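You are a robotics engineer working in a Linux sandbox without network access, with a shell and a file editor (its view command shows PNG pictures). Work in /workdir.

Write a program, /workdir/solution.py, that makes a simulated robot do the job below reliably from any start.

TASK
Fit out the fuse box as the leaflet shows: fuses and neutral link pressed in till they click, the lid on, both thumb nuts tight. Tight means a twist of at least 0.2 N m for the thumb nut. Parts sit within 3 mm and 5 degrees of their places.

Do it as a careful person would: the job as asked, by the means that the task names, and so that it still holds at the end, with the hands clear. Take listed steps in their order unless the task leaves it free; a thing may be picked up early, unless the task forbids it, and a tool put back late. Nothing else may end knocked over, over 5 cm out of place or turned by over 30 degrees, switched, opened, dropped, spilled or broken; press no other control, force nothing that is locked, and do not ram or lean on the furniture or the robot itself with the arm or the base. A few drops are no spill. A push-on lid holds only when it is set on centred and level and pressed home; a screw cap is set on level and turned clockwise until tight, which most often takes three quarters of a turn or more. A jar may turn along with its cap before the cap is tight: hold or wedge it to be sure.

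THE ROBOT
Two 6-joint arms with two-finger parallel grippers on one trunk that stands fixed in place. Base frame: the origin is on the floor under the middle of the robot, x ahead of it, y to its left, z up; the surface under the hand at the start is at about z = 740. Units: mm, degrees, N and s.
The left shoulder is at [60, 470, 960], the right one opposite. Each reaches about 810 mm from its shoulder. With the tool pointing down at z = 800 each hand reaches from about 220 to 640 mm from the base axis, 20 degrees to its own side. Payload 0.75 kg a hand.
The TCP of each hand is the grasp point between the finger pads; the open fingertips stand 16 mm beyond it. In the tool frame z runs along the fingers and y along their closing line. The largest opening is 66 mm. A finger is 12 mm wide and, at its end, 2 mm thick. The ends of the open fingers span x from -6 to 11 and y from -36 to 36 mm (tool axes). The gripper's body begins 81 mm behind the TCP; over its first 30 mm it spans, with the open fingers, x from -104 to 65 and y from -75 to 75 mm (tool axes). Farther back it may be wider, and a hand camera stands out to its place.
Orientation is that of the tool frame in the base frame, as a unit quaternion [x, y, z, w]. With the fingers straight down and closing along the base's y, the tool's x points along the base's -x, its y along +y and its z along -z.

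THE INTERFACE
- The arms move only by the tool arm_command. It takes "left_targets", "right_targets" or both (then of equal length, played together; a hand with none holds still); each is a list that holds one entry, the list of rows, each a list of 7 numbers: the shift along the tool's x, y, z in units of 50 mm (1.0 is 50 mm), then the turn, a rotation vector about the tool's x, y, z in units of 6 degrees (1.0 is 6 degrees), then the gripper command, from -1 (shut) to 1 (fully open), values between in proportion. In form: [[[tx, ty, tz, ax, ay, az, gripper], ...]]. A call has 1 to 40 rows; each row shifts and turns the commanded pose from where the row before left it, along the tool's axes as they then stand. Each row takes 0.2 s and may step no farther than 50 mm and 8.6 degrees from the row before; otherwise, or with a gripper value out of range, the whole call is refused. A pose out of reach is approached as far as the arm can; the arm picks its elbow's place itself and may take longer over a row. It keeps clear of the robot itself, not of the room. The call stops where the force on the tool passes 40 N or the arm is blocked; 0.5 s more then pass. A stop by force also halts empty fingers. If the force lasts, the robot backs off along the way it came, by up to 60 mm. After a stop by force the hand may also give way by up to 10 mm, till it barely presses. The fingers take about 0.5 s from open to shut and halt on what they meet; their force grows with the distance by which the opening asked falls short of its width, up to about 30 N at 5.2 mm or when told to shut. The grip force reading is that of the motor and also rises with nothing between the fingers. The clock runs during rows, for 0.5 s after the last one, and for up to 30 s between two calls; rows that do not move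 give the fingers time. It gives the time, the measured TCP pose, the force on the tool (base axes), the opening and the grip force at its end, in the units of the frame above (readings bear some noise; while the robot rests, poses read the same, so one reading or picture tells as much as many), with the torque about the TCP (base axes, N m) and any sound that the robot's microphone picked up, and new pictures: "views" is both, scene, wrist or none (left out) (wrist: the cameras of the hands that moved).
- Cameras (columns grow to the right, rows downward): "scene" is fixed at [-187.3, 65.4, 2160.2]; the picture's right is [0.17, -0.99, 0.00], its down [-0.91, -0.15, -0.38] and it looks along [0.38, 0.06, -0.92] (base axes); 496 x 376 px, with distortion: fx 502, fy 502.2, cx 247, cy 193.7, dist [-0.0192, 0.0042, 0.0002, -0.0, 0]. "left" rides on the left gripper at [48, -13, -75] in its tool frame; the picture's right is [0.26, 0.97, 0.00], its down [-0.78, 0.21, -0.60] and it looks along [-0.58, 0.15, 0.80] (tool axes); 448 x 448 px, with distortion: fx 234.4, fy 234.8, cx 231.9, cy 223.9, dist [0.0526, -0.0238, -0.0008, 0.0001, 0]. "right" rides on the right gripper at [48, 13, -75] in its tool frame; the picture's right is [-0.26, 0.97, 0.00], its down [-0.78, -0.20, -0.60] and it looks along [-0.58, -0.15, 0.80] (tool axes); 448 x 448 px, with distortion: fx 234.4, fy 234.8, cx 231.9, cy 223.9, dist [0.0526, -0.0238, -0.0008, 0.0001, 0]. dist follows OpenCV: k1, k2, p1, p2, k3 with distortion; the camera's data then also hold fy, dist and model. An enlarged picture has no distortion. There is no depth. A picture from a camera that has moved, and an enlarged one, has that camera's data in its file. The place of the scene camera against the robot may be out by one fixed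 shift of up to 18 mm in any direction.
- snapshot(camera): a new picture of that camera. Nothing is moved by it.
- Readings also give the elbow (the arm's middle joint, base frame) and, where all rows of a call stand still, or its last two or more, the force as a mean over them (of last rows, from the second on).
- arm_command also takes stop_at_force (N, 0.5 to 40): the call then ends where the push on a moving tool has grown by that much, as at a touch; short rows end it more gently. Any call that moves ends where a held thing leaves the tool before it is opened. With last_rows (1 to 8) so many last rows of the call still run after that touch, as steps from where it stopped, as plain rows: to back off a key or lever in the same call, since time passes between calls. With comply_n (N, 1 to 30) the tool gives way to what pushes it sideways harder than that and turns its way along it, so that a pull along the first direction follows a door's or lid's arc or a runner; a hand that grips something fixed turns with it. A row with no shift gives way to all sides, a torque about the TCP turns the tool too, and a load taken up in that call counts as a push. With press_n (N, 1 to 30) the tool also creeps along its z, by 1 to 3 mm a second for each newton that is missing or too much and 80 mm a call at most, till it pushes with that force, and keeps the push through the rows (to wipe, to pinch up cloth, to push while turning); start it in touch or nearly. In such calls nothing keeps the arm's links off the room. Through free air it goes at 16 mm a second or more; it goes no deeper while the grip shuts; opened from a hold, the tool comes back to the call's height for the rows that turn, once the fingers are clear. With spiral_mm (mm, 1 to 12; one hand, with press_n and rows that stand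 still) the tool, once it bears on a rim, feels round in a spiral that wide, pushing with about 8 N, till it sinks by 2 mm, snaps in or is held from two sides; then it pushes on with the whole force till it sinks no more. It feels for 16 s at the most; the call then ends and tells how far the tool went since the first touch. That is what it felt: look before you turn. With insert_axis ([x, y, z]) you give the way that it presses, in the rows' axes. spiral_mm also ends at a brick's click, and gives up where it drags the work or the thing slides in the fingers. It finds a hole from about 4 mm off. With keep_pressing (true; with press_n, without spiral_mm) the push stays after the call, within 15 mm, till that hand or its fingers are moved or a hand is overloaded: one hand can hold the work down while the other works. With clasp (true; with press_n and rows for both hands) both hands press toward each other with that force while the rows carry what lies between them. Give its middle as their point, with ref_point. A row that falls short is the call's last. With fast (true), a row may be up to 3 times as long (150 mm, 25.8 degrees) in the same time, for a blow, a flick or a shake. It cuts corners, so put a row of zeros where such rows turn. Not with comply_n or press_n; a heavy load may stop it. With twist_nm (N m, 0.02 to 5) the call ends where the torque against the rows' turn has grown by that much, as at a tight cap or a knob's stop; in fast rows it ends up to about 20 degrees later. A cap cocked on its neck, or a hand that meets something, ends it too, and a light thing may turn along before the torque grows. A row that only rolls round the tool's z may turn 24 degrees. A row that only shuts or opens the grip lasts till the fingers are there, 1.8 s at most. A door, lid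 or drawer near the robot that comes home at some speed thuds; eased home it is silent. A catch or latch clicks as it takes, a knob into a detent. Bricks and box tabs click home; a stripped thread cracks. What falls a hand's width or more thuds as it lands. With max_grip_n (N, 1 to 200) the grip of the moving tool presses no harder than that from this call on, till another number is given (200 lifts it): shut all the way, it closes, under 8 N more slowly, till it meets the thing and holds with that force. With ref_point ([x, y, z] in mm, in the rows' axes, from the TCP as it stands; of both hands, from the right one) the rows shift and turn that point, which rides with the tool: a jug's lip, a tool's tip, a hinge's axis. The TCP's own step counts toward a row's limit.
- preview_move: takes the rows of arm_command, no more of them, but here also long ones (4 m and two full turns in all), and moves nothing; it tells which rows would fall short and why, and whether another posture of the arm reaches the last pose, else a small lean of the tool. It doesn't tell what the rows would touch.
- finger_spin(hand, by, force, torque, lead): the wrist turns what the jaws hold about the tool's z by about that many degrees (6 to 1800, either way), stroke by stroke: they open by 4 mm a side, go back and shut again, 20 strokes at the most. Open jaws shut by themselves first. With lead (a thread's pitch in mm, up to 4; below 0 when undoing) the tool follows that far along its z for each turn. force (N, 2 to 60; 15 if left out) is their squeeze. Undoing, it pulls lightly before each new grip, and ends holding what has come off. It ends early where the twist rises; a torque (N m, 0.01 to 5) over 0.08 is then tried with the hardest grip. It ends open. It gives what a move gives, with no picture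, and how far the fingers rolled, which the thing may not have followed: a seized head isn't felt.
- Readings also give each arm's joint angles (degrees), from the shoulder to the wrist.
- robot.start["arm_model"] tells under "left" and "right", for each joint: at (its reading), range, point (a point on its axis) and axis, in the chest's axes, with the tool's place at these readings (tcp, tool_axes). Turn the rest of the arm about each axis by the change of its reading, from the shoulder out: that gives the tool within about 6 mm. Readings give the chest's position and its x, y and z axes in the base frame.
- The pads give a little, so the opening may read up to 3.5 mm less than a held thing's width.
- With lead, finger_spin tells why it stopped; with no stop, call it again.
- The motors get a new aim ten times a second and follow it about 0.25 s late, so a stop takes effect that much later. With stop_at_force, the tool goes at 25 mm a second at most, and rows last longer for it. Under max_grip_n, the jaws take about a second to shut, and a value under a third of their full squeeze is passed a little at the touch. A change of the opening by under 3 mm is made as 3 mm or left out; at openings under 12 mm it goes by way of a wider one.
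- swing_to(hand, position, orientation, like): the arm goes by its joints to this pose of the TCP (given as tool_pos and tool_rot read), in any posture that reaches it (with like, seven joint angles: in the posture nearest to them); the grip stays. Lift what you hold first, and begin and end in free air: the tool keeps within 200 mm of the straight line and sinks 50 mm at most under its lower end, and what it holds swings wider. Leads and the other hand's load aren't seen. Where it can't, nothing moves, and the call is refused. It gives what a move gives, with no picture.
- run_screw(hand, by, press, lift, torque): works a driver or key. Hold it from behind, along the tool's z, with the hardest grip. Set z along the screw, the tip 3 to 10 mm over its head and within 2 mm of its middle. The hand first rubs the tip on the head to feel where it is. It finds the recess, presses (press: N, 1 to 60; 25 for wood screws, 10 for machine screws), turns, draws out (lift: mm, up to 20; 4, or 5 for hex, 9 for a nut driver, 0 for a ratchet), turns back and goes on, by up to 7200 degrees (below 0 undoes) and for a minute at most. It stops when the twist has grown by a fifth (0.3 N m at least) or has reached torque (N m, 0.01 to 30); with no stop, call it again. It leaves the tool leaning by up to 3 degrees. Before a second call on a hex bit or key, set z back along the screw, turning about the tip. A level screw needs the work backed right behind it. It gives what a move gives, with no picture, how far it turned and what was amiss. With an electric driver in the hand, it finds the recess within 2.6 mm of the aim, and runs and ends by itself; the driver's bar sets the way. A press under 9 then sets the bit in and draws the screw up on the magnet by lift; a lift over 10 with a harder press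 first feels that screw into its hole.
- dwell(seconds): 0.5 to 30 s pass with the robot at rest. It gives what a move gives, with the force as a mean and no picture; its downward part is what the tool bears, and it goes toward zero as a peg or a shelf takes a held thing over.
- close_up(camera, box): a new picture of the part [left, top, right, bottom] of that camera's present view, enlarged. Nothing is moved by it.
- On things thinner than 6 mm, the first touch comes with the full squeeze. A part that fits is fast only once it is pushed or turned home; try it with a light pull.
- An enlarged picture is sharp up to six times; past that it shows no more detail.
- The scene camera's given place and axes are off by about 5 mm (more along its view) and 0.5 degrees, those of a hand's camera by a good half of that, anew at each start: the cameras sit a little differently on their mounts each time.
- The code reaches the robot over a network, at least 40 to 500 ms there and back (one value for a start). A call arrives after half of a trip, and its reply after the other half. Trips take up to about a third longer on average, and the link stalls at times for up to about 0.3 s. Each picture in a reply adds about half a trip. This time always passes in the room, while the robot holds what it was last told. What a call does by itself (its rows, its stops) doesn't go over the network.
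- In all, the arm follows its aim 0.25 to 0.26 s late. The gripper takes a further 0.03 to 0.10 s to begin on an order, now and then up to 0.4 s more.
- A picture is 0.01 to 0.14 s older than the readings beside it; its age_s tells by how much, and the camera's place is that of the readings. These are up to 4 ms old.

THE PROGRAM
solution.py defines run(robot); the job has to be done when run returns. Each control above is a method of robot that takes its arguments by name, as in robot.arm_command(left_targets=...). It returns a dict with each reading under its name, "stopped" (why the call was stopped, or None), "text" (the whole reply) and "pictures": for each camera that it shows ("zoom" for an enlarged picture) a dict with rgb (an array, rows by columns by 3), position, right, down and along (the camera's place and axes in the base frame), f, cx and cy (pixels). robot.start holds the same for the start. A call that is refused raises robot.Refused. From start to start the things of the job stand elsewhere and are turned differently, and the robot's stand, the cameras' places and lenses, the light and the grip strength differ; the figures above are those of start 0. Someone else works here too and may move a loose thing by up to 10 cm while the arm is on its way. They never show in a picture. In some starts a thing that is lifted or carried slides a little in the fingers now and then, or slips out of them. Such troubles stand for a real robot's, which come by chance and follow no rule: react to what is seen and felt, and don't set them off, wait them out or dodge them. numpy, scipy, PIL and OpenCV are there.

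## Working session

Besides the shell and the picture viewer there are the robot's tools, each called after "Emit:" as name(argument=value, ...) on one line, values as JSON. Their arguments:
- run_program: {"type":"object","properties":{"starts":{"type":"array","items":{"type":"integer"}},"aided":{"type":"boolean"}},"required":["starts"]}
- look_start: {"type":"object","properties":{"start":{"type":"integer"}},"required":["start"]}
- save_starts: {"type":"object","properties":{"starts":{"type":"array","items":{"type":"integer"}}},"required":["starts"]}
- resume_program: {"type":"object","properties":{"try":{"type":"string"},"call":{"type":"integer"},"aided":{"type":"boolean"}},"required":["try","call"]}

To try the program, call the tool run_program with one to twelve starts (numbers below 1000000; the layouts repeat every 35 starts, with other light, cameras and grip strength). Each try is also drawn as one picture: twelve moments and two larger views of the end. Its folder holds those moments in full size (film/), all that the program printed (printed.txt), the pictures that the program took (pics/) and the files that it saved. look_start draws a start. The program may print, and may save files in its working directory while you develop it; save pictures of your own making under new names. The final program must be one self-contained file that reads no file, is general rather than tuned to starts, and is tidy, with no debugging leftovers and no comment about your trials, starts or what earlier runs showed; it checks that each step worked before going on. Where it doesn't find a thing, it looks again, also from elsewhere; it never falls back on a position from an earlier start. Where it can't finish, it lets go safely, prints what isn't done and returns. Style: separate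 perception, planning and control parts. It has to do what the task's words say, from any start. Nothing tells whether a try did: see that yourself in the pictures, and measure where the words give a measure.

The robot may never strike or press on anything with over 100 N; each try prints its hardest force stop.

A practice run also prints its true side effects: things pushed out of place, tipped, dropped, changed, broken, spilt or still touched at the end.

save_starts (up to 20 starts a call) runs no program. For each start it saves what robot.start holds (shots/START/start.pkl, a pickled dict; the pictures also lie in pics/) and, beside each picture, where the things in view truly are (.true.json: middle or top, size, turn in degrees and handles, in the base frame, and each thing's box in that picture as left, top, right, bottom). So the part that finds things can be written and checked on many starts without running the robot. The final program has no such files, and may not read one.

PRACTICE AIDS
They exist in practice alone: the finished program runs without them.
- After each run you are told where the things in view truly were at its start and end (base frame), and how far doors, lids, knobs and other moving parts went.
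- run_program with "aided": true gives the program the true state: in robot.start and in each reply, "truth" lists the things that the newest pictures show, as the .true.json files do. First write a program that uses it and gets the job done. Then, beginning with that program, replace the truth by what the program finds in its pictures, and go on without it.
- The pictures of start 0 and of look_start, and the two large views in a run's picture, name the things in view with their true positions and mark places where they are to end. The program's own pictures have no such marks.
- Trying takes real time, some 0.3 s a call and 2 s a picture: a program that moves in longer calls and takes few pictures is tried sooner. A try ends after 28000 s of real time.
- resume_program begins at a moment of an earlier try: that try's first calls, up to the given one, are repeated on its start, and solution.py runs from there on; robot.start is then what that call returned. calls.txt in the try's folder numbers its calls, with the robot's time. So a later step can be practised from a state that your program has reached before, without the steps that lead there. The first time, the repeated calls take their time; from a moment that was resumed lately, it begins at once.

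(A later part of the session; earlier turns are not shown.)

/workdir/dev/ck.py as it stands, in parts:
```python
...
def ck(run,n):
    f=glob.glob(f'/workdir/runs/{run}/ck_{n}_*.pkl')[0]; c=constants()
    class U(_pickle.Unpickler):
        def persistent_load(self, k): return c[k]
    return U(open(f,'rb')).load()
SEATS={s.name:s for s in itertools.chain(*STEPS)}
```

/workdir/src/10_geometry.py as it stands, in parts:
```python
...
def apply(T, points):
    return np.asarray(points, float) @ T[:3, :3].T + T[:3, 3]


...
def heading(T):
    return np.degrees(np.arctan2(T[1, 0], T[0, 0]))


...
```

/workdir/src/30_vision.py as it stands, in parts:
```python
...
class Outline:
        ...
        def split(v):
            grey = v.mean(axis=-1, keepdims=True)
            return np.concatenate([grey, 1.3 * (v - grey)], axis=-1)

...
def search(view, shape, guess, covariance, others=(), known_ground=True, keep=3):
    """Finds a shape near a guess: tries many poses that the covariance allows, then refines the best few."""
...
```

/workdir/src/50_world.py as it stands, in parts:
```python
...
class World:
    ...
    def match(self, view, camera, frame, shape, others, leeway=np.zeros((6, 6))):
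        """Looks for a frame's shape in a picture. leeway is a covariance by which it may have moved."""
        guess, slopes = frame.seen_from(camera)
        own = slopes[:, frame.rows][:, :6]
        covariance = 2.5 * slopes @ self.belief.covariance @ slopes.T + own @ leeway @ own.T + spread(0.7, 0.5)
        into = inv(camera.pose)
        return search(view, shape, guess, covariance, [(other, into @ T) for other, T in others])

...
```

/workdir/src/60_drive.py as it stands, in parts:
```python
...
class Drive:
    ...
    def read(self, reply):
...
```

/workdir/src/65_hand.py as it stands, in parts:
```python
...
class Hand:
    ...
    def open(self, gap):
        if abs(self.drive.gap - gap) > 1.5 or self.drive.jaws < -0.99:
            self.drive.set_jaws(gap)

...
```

```bash
cd /workdir && cat > dev/shuts.py <<'E'
import sys,re,glob,collections
R=collections.defaultdict(list)
for f in sorted(sum((glob.glob(f'/workdir/runs/{r}_start*/dev.txt') for r in sys.argv[1:]),[])):
    cur=None
    for l in open(f):
        m=re.search(r'TAKE (\w+) (.*?)#\d+ .*width ([\d.]+) lean (-?\d+)',l)
        if m: cur=(m[2],float(m[3]),int(m[4]))
        m=re.search(r' shut ([\d.]+)',l)
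        if m and cur: R[cur[:2]].append((round(float(m[1])-cur[1],1),cur[2])); cur=None
for k,v in sorted(R.items()): print(k,' '.join(f'{a}({abs(b)})' for a,b in sorted(v)))
E
python3 dev/shuts.py 020 022; grep -n -A1 -B12 "didn't close" runs/022_start13/dev.txt | cut -c1-170| head -8;  grep -n -A60 "didn't close" runs/022_start13/dev.txt | cut -c1-170 | grep -E "TAKE|shut|fuse#"
```

```text
('fuse', 28.2) -0.9(20) -0.9(0) -0.9(0) -0.8(20) -0.8(10) -0.8(10) -0.8(10) -0.8(10) -0.8(10) -0.8(0) -0.8(0) -0.8(0) -0.8(0) -0.8(0) -0.8(0) -0.8(0) -0.8(0) -0.8(0) -0.8(0) -0.8(0) -0.8(0) -0.8(0) -0.8(0) -0.8(0) -0.8(10) -0.7(10) -0.7(10) -0.7(10) -0.7(0) -0.7(0) -0.7(0) -0.7(0) -0.7(0) -0.7(0)
('fuse', 39.6) -0.4(10) -0.3(0) -0.2(10) -0.2(0) -0.2(0) -0.2(10) -0.2(10) -0.2(20) -0.2(30) -0.1(0) -0.1(20) 0.1(40) 1.4(40) 3.4(10)
('fuse', 55.8) -0.5(40) -0.5(45) -0.5(45) -0.5(45) -0.4(50) -0.4(50) -0.4(45) -0.4(45) -0.4(45) -0.4(45) -0.4(45) -0.4(40) -0.4(40) -0.4(40) -0.4(30) -0.4(20) -0.4(40) -0.4(40) -0.4(40) -0.4(40) -0.4(40) -0.4(45) -0.4(45) -0.4(45) -0.4(45) -0.4(45) -0.4(45) -0.3(45) -0.3(45) -0.3(40) -0.3(40) -0.3(45) 2.0(45) 2.3(40) 2.4(40) 2.4(45) 2.9(40) 3.1(45) 3.3(45)
('green cover', 43.4) -0.6(0) -0.6(10) -0.6(10) -0.6(10) -0.6(10) -0.5(10) -0.5(10) -0.4(10) -0.4(10)
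('lid', 15.0) 0.6(0) 0.6(0) 0.6(0) 0.6(0) 0.6(0) 0.6(0) 0.7(0) 0.7(0) 0.8(0)
('narrow grommet', 17.9) -1.9(10) -1.9(0) -1.9(10) -1.8(20) -1.8(10) -1.8(10) -1.8(10) -1.8(10) -1.8(10) -1.7(30) -1.7(20) -1.7(20) -1.7(20) -1.7(10) -1.7(0) -1.7(0) -1.7(0) -1.6(20) -1.6(10) -1.5(30) -1.5(20) -1.5(10) -1.5(10) -1.5(0) -1.5(10) -1.5(30)
('narrow grommet', 38.0) -1.8(20)
('neutral link', 13.6) -0.5(0) -0.5(0) -0.4(0) -0.4(0) -0.3(10) -0.3(0)
('neutral link', 43.6) -0.6(40) -0.4(50) -0.4(45) -0.4(30) -0.4(30) -0.3(40) -0.3(30) -0.2(45) -0.2(40) -0.2(30) -0.1(45)
('neutral link', 47.4) -0.3(0) -0.1(0)
('partition', 3.0) -1.3(50) -1.3(20) -1.3(20) -1.2(60) -1.2(50) -1.2(50) -1.2(20) -1.2(20) -1.2(30) -1.2(50) -1.2(50) -1.2(60) -1.1(60) -1.1(50) -1.1(50) -1.1(50) -1.1(50) -1.1(50) -1.1(50) -1.1(20) -1.1(20) -1.1(20) -1.1(20) -1.1(30) -1.1(30) -1.1(50) -1.1(50) -1.0(4) -1.0(10) -1.0(20) -0.9(50) -0.9(50) -0.9(40)
('thumb nut', 27.0) -3.1(0) -3.1(0) -3.1(0) -3.0(0) -2.9(0) -2.9(15) -2.9(15) -2.6(0) -2.6(0) -2.1(0) -1.8(0) -1.8(0) -1.7(0) -1.7(0) -1.6(0) -1.5(0) -1.5(0) -1.5(15) -1.5(15) -1.4(0) -1.4(0) -1.3(15) -1.3(0) -1.2(30) -1.2(30) -1.2(30) -1.2(0) -1.2(0) -1.2(0) -1.2(0) -1.2(0) -1.2(0) -1.2(0) -1.2(0)
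('wide grommet', 17.9) -1.9(0) -1.9(0) -1.8(10) -1.8(0) -1.7(10) -1.7(0) -1.7(0) -1.7(20) -1.6(10) -1.5(0) -1.5(0) -1.5(0)
('wide grommet', 54.0) -3.0(20) -2.5(20)
('yellow cover', 11.4) -0.5(20) -0.5(0)
('yellow cover', 43.4) -0.6(10) -0.6(10) -0.6(10) -0.6(10) -0.6(0) -0.6(0) -0.6(0) -0.6(0) -0.5(0) -0.5(0) -0.5(0) -0.5(10) -0.4(0) -0.4(0)
303- 185   700s TAKE left fuse#10 [364.2   1.2 754.5] width 55.8 lean 45 q [  58.5   38.4  107.7 -158.3   12.6  -18.3]
304- 185   700s   park right
305- 187   709s     l rows 36 at [321.2  36.4 864.4] miss [ 1.8 -0.4  1.4  0.1 -0.2  0.2] F [ 0.2  0.8 -0.8] gap 66.0  
306- 188   711s       see  fuse box#2         sup 0.64 n 359 d [ 2.  -0.7  1.3 -0.1 -0.4 -0.1]
307- 188   711s       see  fuse#10            sup 0.67 n 636 d [ 0.6 -0.4 -1.3 -0.1 -0.1  0.1]
308- 189   714s     l rows  8 at [351.    7.9 790.1] miss [ 1.1 -4.6  3.3 -0.3 -0.5  0. ] F [ 2.  -2.4 -2.2] gap 66.0  
309- 190   715s       see  fuse#10            sup 0.73 n 610 d [ 0.6 -1.1 -0.  -0.1  0.   0.1]
310- 191   718s     l rows  1 at [349.8  11.2 788.2] miss [ 0.  -1.2  1.4 -0.2 -0.  -0.1] F [-0.2 -0.7 -1.6] gap 66.0  
331- 206   749s       see  fuse#10            sup 0.67 n 665 d [-1.1 -2.2 -0.9  0.  -0.2  0.2]
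332- 207   753s TAKE left fuse#10 [363.8   0.5 754.3] width 55.8 lean 40 q [  58.3   38.1  104.4 -120.7    5.4  -55.9]
336- 209   765s       see  fuse#10            sup 0.70 n 631 d [-0.7 -1.8 -0.9 -0.1 -0.1  0.4]
339- 211   770s       see  fuse#10            sup 0.73 n 625 d [-0.1 -1.2 -0.  -0.1  0.1  0.2]
343- 215   777s    shut 58.2 33.0
349- 218   796s       see  fuse#10            sup 0.32 n 559 d [-0.9  0.5  1.5 -0.9  2.1 -0.1]
350- 218   796s       see+ fuse#10            sup 0.38 n 355 d [-10.6   0.5   0.1  -0.7  18.8  -1.7]
356- 223   810s TAKE left fuse#10 [362.7  -2.6 763.9] width 28.2 lean -10 q [ 55.   49.2  67.6   6.9  55.9 -39.5]
360- 226   819s       see  fuse#10            sup 0.70 n 482 d [-2.8 -1.3 -1.  -0.5 -0.1 -1.7]
362- 228   823s       see  fuse#10            sup 0.69 n 480 d [ 0.1 -0.5 -0.2 -0.3 -0.  -0.3]
365- 231   830s    shut 27.4 33.0
373- 234   845s       see  fuse#10            sup 0.59 n 462 d [ 0.4  0.4  0.7  0.3  0.4 -0.2]
374- 234   846s       see+ fuse#10            sup 0.59 n 462 d [ 0.4  0.5  0.7  0.3  0.4 -0.1]
```

```bash
cd /workdir/dev && cat ck.py; cat > t23.py <<'E'
from ck import *
from t10 import lean
job=ck('022_start18',489); W=job.world; P=job.planner; seat=SEATS['green cover']
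for t in W.things: print(t.kind.name,t.known,apply(t.pose,t.shape.centre),'%.0f'%heading(t.pose),t.seat and t.seat.name)
print(W.table.round())
E
python3 t23.py; grep -n "TROUBLE\|green" ../runs/022_start18/dev.txt | cut -c1-150 | tail -22
```

```text
from core import *
import core, pickle as _pickle
_src=open('/workdir/dev/harness.py').read()
_G=vars(core)
def constants():
    c = {'class:' + k: v for k, v in _G.items() if isinstance(v, type)}
    for k, v in _G.items():
        if isinstance(v, Kind):
            c['kind:' + k] = v; c['shape:' + k] = v.shape
            for i, g in enumerate(v.grips): c[f'grip:{k}:{i}'] = g
    for s in itertools.chain(*STEPS): c['seat:' + s.name] = s
    c['robot']=None
    return c
def ck(run,n):
    f=glob.glob(f'/workdir/runs/{run}/ck_{n}_*.pkl')[0]; c=constants()
    class U(_pickle.Unpickler):
        def persistent_load(self, k): return c[k]
    return U(open(f,'rb')).load()
SEATS={s.name:s for s in itertools.chain(*STEPS)}
leaflet True [630.55 421.18 872.47] 6 None
rack True [467.01  64.75 751.04] 0 None
fuse box True [376.99 299.76 789.43] 0 None
green cover False [ 0.   0.  11.9] 0 None
yellow cover True [419.15 -51.77 752.33] 6 None
lid True [395.92 581.87 778.  ] -2 None
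neutral link True [377.17 228.79 779.81] 180 neutral link
thumb nut True [376.11 154.87 749.99] 1 None
thumb nut True [495.21 242.86 750.06] 1 None
fuse True [377.4  371.59 780.18] -180 fuse L1
fuse True [377.13 323.33 780.46] 1 fuse L2
fuse True [377.22 275.77 780.07] 0 fuse L3
wide grommet True [283.86 299.03 762.76] 90 near grommet
narrow grommet True [470.27 265.98 764.29] 90 far right grommet
narrow grommet True [469.71 330.18 762.95] 90 far left grommet
partition True [376.89 251.35 778.81] 1 partition 1
partition True [376.56 300.24 778.78] 180 partition 2
partition True [377.32 347.6  777.75] 180 partition 3
[[ 736. -347.]
 [ 532. -345.]
 [ 329. -343.]
 [ 228. -342.]
 [ 176. -341.]
 [ 173. -340.]
 [ 171. -338.]
 [ 171.  800.]
 [ 810.  800.]
 [ 811.  793.]
 [ 811.  740.]
 [ 810.  644.]
 [ 802. -120.]
 [ 801. -196.]
 [ 799. -310.]
 [ 798. -341.]
 [ 797. -343.]
 [ 793. -347.]]
349: 205   674s TROUBLE the fingers didn't close on the fuse
446: 272   857s TROUBLE the fingers didn't close on the fuse
776: 489  1536s TROUBLE no way to bring a green cover to its seat
793: 502  1558s TROUBLE no way to bring a green cover to its seat
804: 510  1566s TROUBLE no way to bring a green cover to its seat
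815: 518  1575s TROUBLE no way to bring a green cover to its seat
826: 526  1584s TROUBLE no way to bring a green cover to its seat
837: 534  1593s TROUBLE no way to bring a green cover to its seat
```

View /workdir/runs/022_start18/film.png

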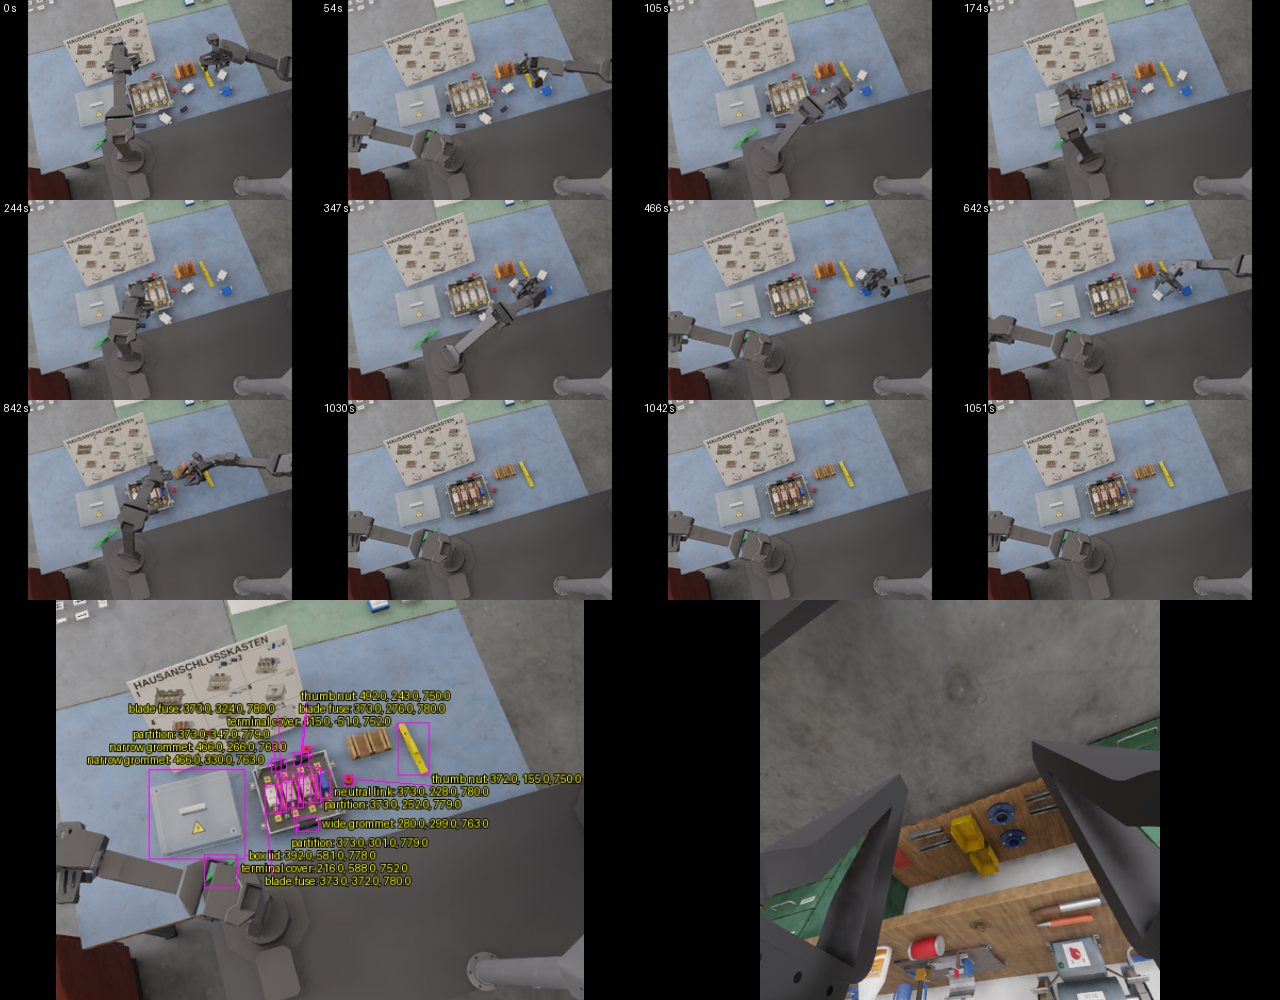

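```bash
cd /workdir && grep -n -B7 -A22 "left the tool" runs/022_start8/dev.txt | cut -c1-170 | grep -v "see  [^f]"; grep -n -B6 -A1 "left the tool" runs/020_start6/dev.txt | cut -c1-170;  grep -n -A40 "FIT left neutral" runs/022_start18/dev.txt | cut -c1-150 | grep -E "link|box"
```

```text
242- 147   574s     l rows  4 at [342.6 -39.1 778.9] miss [ 0.5  0.7 -0.4  0.3 -0.1  0.1] F [ 1.3 -0.8 -0.1] gap 42.2  
243- 148   577s    shut 27.4 32.4
244- 148   577s   withdraw left
245- 149   580s     l rows  3 at [341.6 -36.7 794.7] miss [-1.   2.4 -4.3  0.7  0.2 -0.3] F [ 2.2 -3.2 -3.3] gap 27.4  
246- 149   580s FIT left fuse L1 lean -10 q [ 36.2  28.1 104.8  -7.3  39.8  44.6] offsets [ 0.9 -0.3  0.7 -1.9 -1.  -1.1]
247- 149   580s   enter left
248- 149   580s   hover left
249: 150   583s TROUBLE stopped in row 5 (left hand): the held thing left the tool; the commanded pose is now the measured one
250- 150   583s   recover
251- 152   586s   withdraw left
252- 153   588s     l rows  3 at [341.1 -32.2 898.4] miss [-1.4 -0.4  0.7 -0.2 -0.1 -0.3] F [ 4.  -6.9  0.2] gap 13.9  
253- 153   588s   survey
254- 153   588s   park left
255- 154   595s     l rows 31 at [ 220.3  758.  1099.4] miss [ 0.2 -1.8 -0.8 -0.  -0.2 -0. ] F [1.5 2.6 1.9] gap 13.9  
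256- 154   595s   park right
265- 166   607s       see  fuse#10            sup 0.71 n 646 d [ 0.2 -0.3 -0.7 -0.1  0.  -0. ]
266- 166   607s       see  fuse#11            sup 0.68 n 667 d [-0.2 -0.3 -0.5 -0.1  0.1 -0.3]
267- 167   616s TAKE left fuse#9 [349.6 -26.3 763.9] width 28.2 lean 0 q [ 58.9  60.   45.3   1.9  75.3 -20.4]
268- 167   616s   park right
269- 169   626s     l rows 32 at [349.3 -32.  860.2] miss [-0.8 -2.2  1.2 -0.7 -0.2 -0.1] F [ 0.   1.1 -1.2] gap 42.0  
270- 170   627s       see  fuse box#2         sup 0.68 n 278 d [0.2 0.2 0.9 0.1 0.  0.1]
271- 170   628s       see  fuse#9             sup 0.72 n 645 d [ 0.4 -0.9 -1.3 -0.2 -0.3 -0.3]
189- 109   367s       see  fuse#9             sup 0.67 n 607 d [ 0.1 -0.2  0.5 -0.  -0.1  0. ]
190- 109   367s       see  thumb nut#8        sup 0.60 n  73 d [-0.   0.3  0.1 -0.   0.2  0.2]
191- 110   370s     r rows  4 at [ 440.3 -239.3  768.9] miss [ 0.7 -1.4  0.1 -0.  -0.  -0.1] F [-1.  -1.6 -0.2] gap 66.1  
192- 111   371s     r rows  1 at [ 438.9 -238.5  767.6] miss [-0.8 -0.6 -1.2 -0.4  0.3  0.1] F [-1.9 -2.4  0. ] gap 66.1  
193- 112   373s    shut 55.3 33.2
194- 112   373s   withdraw right
195: 113   375s TROUBLE stopped in row 5 (right hand): the held thing left the tool; the commanded pose is now the measured one
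196- 113   375s   recover
587: 374  1146s FIT left neutral link lean 45 q [ 51.8  48.8  77.2 -27.4  93.  -29.6] offsets [-0.3 -0.4 -0.   1.  -0.8 -0.5]
591- 376  1154s       see  fuse box#2         sup 0.65 n 524 d [ 0.3  1.   0.6  0.1 -0.   0.1]
592- 376  1155s       see  neutral link#6     sup 0.62 n 267 d [ 0.  -0.3  0.5  0.3  0.2 -0. ]
594- 378  1159s       see  fuse box#2         sup 0.64 n 507 d [-0.1  0.   0.  -0.  -0.1 -0. ]
595- 378  1159s       see  neutral link#6     sup 0.59 n 267 d [-0.1 -0.1  0.2  0.   0.2  0.2]
596- 378  1159s       see+ neutral link#6     sup 0.60 n 267 d [-0.1 -0.1  0.2  0.1  0.2  0.3]
598- 380  1165s       see  fuse box#2         sup 0.65 n 503 d [-0.1  0.3  0.2  0.1 -0.   0.1]
599- 380  1165s       see  neutral link#6     sup 0.48 n 268 d [-0.2 -0.   0.2 -0.2  0.2  0.2]
600- 380  1165s       see+ neutral link#6     sup 0.51 n 270 d [-0.   0.1 -0.   1.2  0.1  0.5]
606- 385  1181s       see  fuse box#2         sup 0.69 n 505 d [ 0.   0.1 -0.1  0.1  0.  -0. ]
607- 385  1182s       see  neutral link#6     sup 0.37 n 264 d [-0.   0.3  0.5 -0.7 -0.  -0.1]
608- 385  1182s       see+ neutral link#6     sup 0.50 n 259 d [ 0.3  5.1  0.8  4.6 -0.4 -0.5]
612- 388  1189s       see  fuse box#2         sup 0.63 n 592 d [-0.   0.1  0.2  0.1  0.1  0. ]
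613- 388  1190s       see  neutral link#6     sup 0.61 n 281 d [ 0.1 -2.7 -0.8  0.4  0.1  0.2]
617- 392  1200s       see  fuse box#2         sup 0.68 n 645 d [-0.5 -0.3 -0.1  0.1  0.   0.1]
622- 394  1205s       see  fuse box#2         sup 0.74 n 240 d [ 0.3  0.1  0.6  0.2  0.1 -0.1]
```

```bash
cd /workdir && cat > dev/slides.py <<'E'
import sys,re,glob,numpy as np
for f in sorted(sum((glob.glob(f'/workdir/runs/{r}_start*/dev.txt') for r in sys.argv[1:]),[])):
    held=None; out=[]; n=0; stage=''; last=None
    L=open(f).read().split('\n')
    for i,l in enumerate(L):
        m=re.search(r'TAKE (\w+) (.*?#\d+)',l)
        if m: cur=m[2]; held=None
        if ' shut ' in l and stage!='screw_down': held=cur; n+=1
        m=re.match(r'\s*\d+\s+\d+s   (\w+)',l)
        if m and m[1]!='shut': stage=m[1]
        if stage=='release': held=None
        if 'left the tool' in l: out.append(f'OUT@{n}:{held}')
        m=re.search(r'see[+ ] (.*?#\d+) +sup ([\d.]+) n +(\d+) d \[(.*)\]',l)
        if m and m[1]==held and not ('see+ '+held in L[i+1]):
            d=np.array(m[4].split(),float)
            if (np.linalg.norm(d[:3])>3.5 or np.linalg.norm(d[3:])>5): out.append(f'{n}:{held.split("#")[0][-7:]}/{stage[:5]}@{l.split()[0]} {np.linalg.norm(d[:3]):.0f}mm {np.linalg.norm(d[3:]):.0f}° s{m[2]}')
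    print(f.split('/')[-2],n,'|',' | '.join(out))
E
python3 dev/slides.py 020 022
```

```text
020_start3 17 | 9:fuse/put_d@300 7mm 2° s0.61 | 12:al link/put_d@362 7mm 3° s0.79
020_start4 26 | 
020_start5 2 | 
020_start6 24 | OUT@4:fuse#9 | 13:al link/hover@292 3mm 7° s0.63 | 13:al link/hover@294 5mm 10° s0.65
022_start11 24 | 10:fuse/put_d@241 5mm 9° s0.64
022_start13 26 | 9:fuse/put_d@218 11mm 19° s0.38
022_start18 19 | 8:fuse/park@216 4mm 3° s0.68 | 9:fuse/put_d@227 6mm 11° s0.49 | 16:al link/press@385 5mm 5° s0.50
022_start3 24 | 9:fuse/put_d@226 5mm 6° s0.57 | 12:al link/put_d@286 6mm 2° s0.61
022_start5 26 | 17:rtition/hand_@438 4mm 7° s0.61
022_start7 26 | 13:al link/press@316 3mm 5° s0.44
022_start8 28 | 4:fuse/put_d@133 4mm 5° s0.34 | OUT@5:fuse#9 | 14:al link/hover@345 7mm 2° s0.62 | 14:al link/hover@351 4mm 9° s0.55 | 21:n cover/hover@521 2mm 10° s0.52
022_start9 25 | 2:grommet/hover@64 4mm 1° s0.81 | 12:al link/put_d@291 6mm 4° s0.58
```

```bash
cd /workdir && cat > dev/sups.py <<'E'
import sys,re,glob,numpy as np,collections
R=collections.defaultdict(list)
for f in sorted(sum((glob.glob(f'/workdir/runs/{r}_start*/dev.txt') for r in sys.argv[1:]),[])):
    held=None; stage=''; cur=None; side=''
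    L=open(f).read().split('\n')
    for i,l in enumerate(L):
        m=re.search(r'TAKE (\w+) (.*?#\d+)',l)
        if m: cur=m[2]; held=None; stage='take'
        m=re.match(r'\s*\d+\s+\d+s   (\w+)',l)
        if m and m[1] not in('shut','park','withdraw'): stage=m[1]
        m=re.search(r'see[+ ] (.*?#\d+) +sup ([\d.]+) n +(\d+) d \[(.*)\]',l)
        if m and m[1]==cur and not ('see+ '+cur in L[i+1]) and int(m[3])>=25:
            R[cur.split('#')[0].split()[-1],stage].append((float(m[2]),f.split('/')[-2][1:].replace('_start','/')+'@'+l.split()[0]))
for k,v in sorted(R.items()):
    v.sort(); print(f'{k[0]:10s}{k[1]:13s} n{len(v):3d} med {v[len(v)//2][0]:.2f} low',' '.join(f'{a}:{b}' for a,b in v[:3]))
E
python3 dev/sups.py 020 022; grep "roll" runs/022_start8/dev.txt | cut -c1-150 | tail -19
```

```text
cover     hover         n 57 med 0.64 low 0.47:22/9@456 0.48:20/4@479 0.5:20/6@434
cover     press         n 19 med 0.59 low 0.5:20/6@440 0.5:22/8@525 0.5:22/9@461
cover     put_down      n  7 med 0.79 low 0.75:22/8@540 0.76:22/7@504 0.78:22/11@468
cover     release       n 18 med 0.58 low 0.53:22/13@468 0.56:20/6@467 0.56:22/11@456
cover     take          n 52 med 0.78 low 0.3:22/13@491 0.65:20/6@423 0.68:22/8@549
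fuse      hover         n102 med 0.65 low 0.58:20/6@152 0.58:22/13@133 0.58:22/3@135
fuse      press         n 37 med 0.68 low 0.63:22/11@160 0.64:22/13@181 0.64:22/9@217
fuse      put_down      n 48 med 0.66 low 0.34:22/8@133 0.38:22/13@218 0.49:22/18@227
fuse      release       n 33 med 0.77 low 0.72:22/9@280 0.73:22/11@270 0.73:22/5@247
fuse      survey        n 10 med 0.68 low 0.67:22/13@206 0.67:22/9@179 0.68:20/3@220
fuse      take          n186 med 0.69 low 0.21:22/9@168 0.49:20/3@308 0.53:20/3@310
grommet   hover         n108 med 0.79 low 0.62:22/7@99 0.63:22/7@95 0.63:22/7@97
grommet   press         n 34 med 0.76 low 0.62:22/7@104 0.68:22/18@148 0.71:20/3@99
grommet   put_down      n  7 med 0.83 low 0.71:22/18@82 0.75:22/18@120 0.77:20/4@89
grommet   release       n 34 med 0.76 low 0.64:22/7@107 0.68:22/18@151 0.69:22/7@52
grommet   survey        n  7 med 0.91 low 0.0:22/5@88 0.91:20/5@101 0.91:20/5@110
grommet   take          n 90 med 0.73 low 0.0:22/5@78 0.26:22/18@34 0.31:22/3@81
lid       hover         n 27 med 0.74 low 0.65:22/5@567 0.66:20/4@545 0.66:20/4@548
lid       press         n  9 med 0.74 low 0.65:22/5@573 0.66:20/4@553 0.67:22/3@506
lid       release       n  9 med 0.69 low 0.65:22/5@576 0.66:20/4@556 0.66:22/3@509
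lid       take          n 18 med 0.66 low 0.6:20/4@535 0.6:22/13@539 0.61:20/6@473
link      hover         n 33 med 0.63 low 0.5:22/7@310 0.51:22/18@380 0.55:22/8@351
link      press         n 11 med 0.61 low 0.44:22/7@316 0.5:22/18@385 0.53:22/11@293
link      put_down      n  8 med 0.64 low 0.56:22/7@290 0.58:22/9@291 0.61:22/3@286
link      release       n 11 med 0.65 low 0.57:22/7@319 0.61:22/18@388 0.63:20/6@302
link      take          n 38 med 0.70 low 0.54:22/11@277 0.54:22/8@339 0.55:22/8@337
nut       hover         n 38 med 0.81 low 0.71:22/11@622 0.73:22/11@624 0.76:22/13@645
nut       put_down      n 16 med 0.79 low 0.51:20/4@651 0.52:22/5@660 0.56:20/6@577
nut       screw_down    n 18 med 0.84 low 0.75:22/7@721 0.76:22/13@693 0.77:22/8@756
nut       take          n 68 med 0.80 low 0.63:22/13@624 0.65:20/4@644 0.67:20/6@570
nut       tighten       n  1 med 0.82 low 0.82:20/4@619
partition hand_over     n 57 med 0.70 low 0.41:22/13@354 0.41:22/7@373 0.46:22/13@307
partition hover         n198 med 0.70 low 0.39:20/6@324 0.42:20/4@336 0.43:20/6@355
partition press         n 74 med 0.63 low 0.46:20/6@361 0.48:20/4@445 0.48:20/4@455
partition release       n 66 med 0.70 low 0.4:22/13@392 0.44:22/7@465 0.48:22/18@488
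partition take          n 66 med 0.65 low 0.41:22/13@397 0.43:22/3@387 0.44:20/4@359
 720  2634s     roll -320 True at [339.3  59.8 858. ] q6 160.0 T 0.04 gap 46.6 [4.1, -4.4, -0.6] None None [([343.0, 60.0, 845.0], -117.0), ([503.0, 2
 723  2654s     roll 320 True at [340.3  59.1 852.3] q6 -159.4 T 0.03 gap 26.2 [1.1, -0.3, 0.1] None None [([343.0, 60.0, 844.0], -75.0), ([503.0, 240
 725  2660s     roll -320 True at [339.6  59.3 853. ] q6 159.6 T -0.03 gap 46.1 [-0.1, -0.1, -0.9] None None [([343.0, 60.0, 844.0], -76.0), ([503.0, 
 727  2677s     roll 320 True at [339.9  59.2 852.4] q6 -159.9 T 0.03 gap 26.4 [0.4, -1.8, -0.1] None None [([343.0, 60.0, 843.0], -35.0), ([503.0, 24
 729  2682s     roll -320 True at [339.8  59.8 853.2] q6 159.6 T -0.00 gap 46.4 [1.6, -2.6, -1.6] None None [([343.0, 60.0, 843.0], -35.0), ([503.0, 2
 731  2698s     roll 320 True at [339.7  59.2 852.7] q6 -160.0 T 0.00 gap 26.4 [0.7, -1.4, 0.1] None None [([343.0, 60.0, 842.0], 5.0), ([503.0, 240.0
 733  2704s     roll -320 True at [339.7  59.8 853.5] q6 159.5 T -0.05 gap 46.2 [0.2, -0.2, -0.7] None None [([343.0, 60.0, 842.0], 5.0), ([503.0, 240
 735  2719s     roll 320 True at [340.2  59.2 852.9] q6 -158.9 T 0.09 gap 25.8 [-1.7, 2.7, -0.2] None None [([343.0, 60.0, 842.0], 45.0), ([503.0, 240
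 737  2726s     roll -319 True at [339.8  59.5 853.8] q6 159.4 T -0.01 gap 45.7 [-0.1, 1.2, -0.8] None None [([343.0, 60.0, 842.0], 43.0), ([503.0, 24
 739  2742s     roll 320 True at [339.6  59.3 853.3] q6 -159.4 T 0.02 gap 25.2 [-0.1, -0.3, -0.2] None None [([343.0, 60.0, 841.0], 84.0), ([503.0, 24
 741  2748s     roll -320 True at [339.9  59.3 854.1] q6 159.4 T -0.02 gap 46.1 [1.7, -2.7, 0.2] None None [([343.0, 60.0, 841.0], 84.0), ([503.0, 240
 743  2768s     roll 320 False at [339.5  59.1 853.3] q6 -86.0 T -0.16 gap 24.7 [2.0, -1.4, -0.1] stopped in row 23 (left hand): the torque grew by th
 746  2776s     roll -246 True at [339.3  58.7 854.1] q6 159.4 T -0.05 gap 45.6 [2.8, -3.4, -0.9] None None [([343.0, 60.0, 840.0], -166.0), ([503.0, 
 748  2782s     roll 6 True at [339.8  58.8 854.2] q6 156.3 T 0.33 gap 25.8 [1.1, -2.7, 0.0] None None [([343.0, 60.0, 840.0], -169.0), ([503.0, 240.0
 749  2784s     roll 6 True at [339.8  58.8 854.2] q6 149.9 T 0.34 gap 25.7 [1.1, -2.7, 0.4] None None [([343.0, 60.0, 840.0], -171.0), ([503.0, 240.0
 750  2787s     roll 6 True at [339.6  60.  854.4] q6 143.6 T 0.22 gap 25.3 [-2.3, 2.5, 0.3] None None [([343.0, 60.0, 840.0], -171.0), ([503.0, 240.0
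 751  2791s     roll 6 True at [339.8  59.3 854.3] q6 136.7 T 0.09 gap 24.3 [-0.7, 1.8, -0.7] None None [([343.0, 60.0, 840.0], -171.0), ([503.0, 240.
 752  2794s     roll 6 True at [340.   59.4 854.3] q6 132.6 T 0.36 gap 24.0 [-2.2, 2.2, -0.8] None None [([343.0, 60.0, 840.0], -171.0), ([503.0, 240.
 753  2798s     roll 6 True at [340.1  59.1 854.3] q6 127.1 T 0.47 gap 24.0 [-0.3, -2.1, -1.0] None None [([343.0, 60.0, 840.0], -175.0), ([503.0, 240
```

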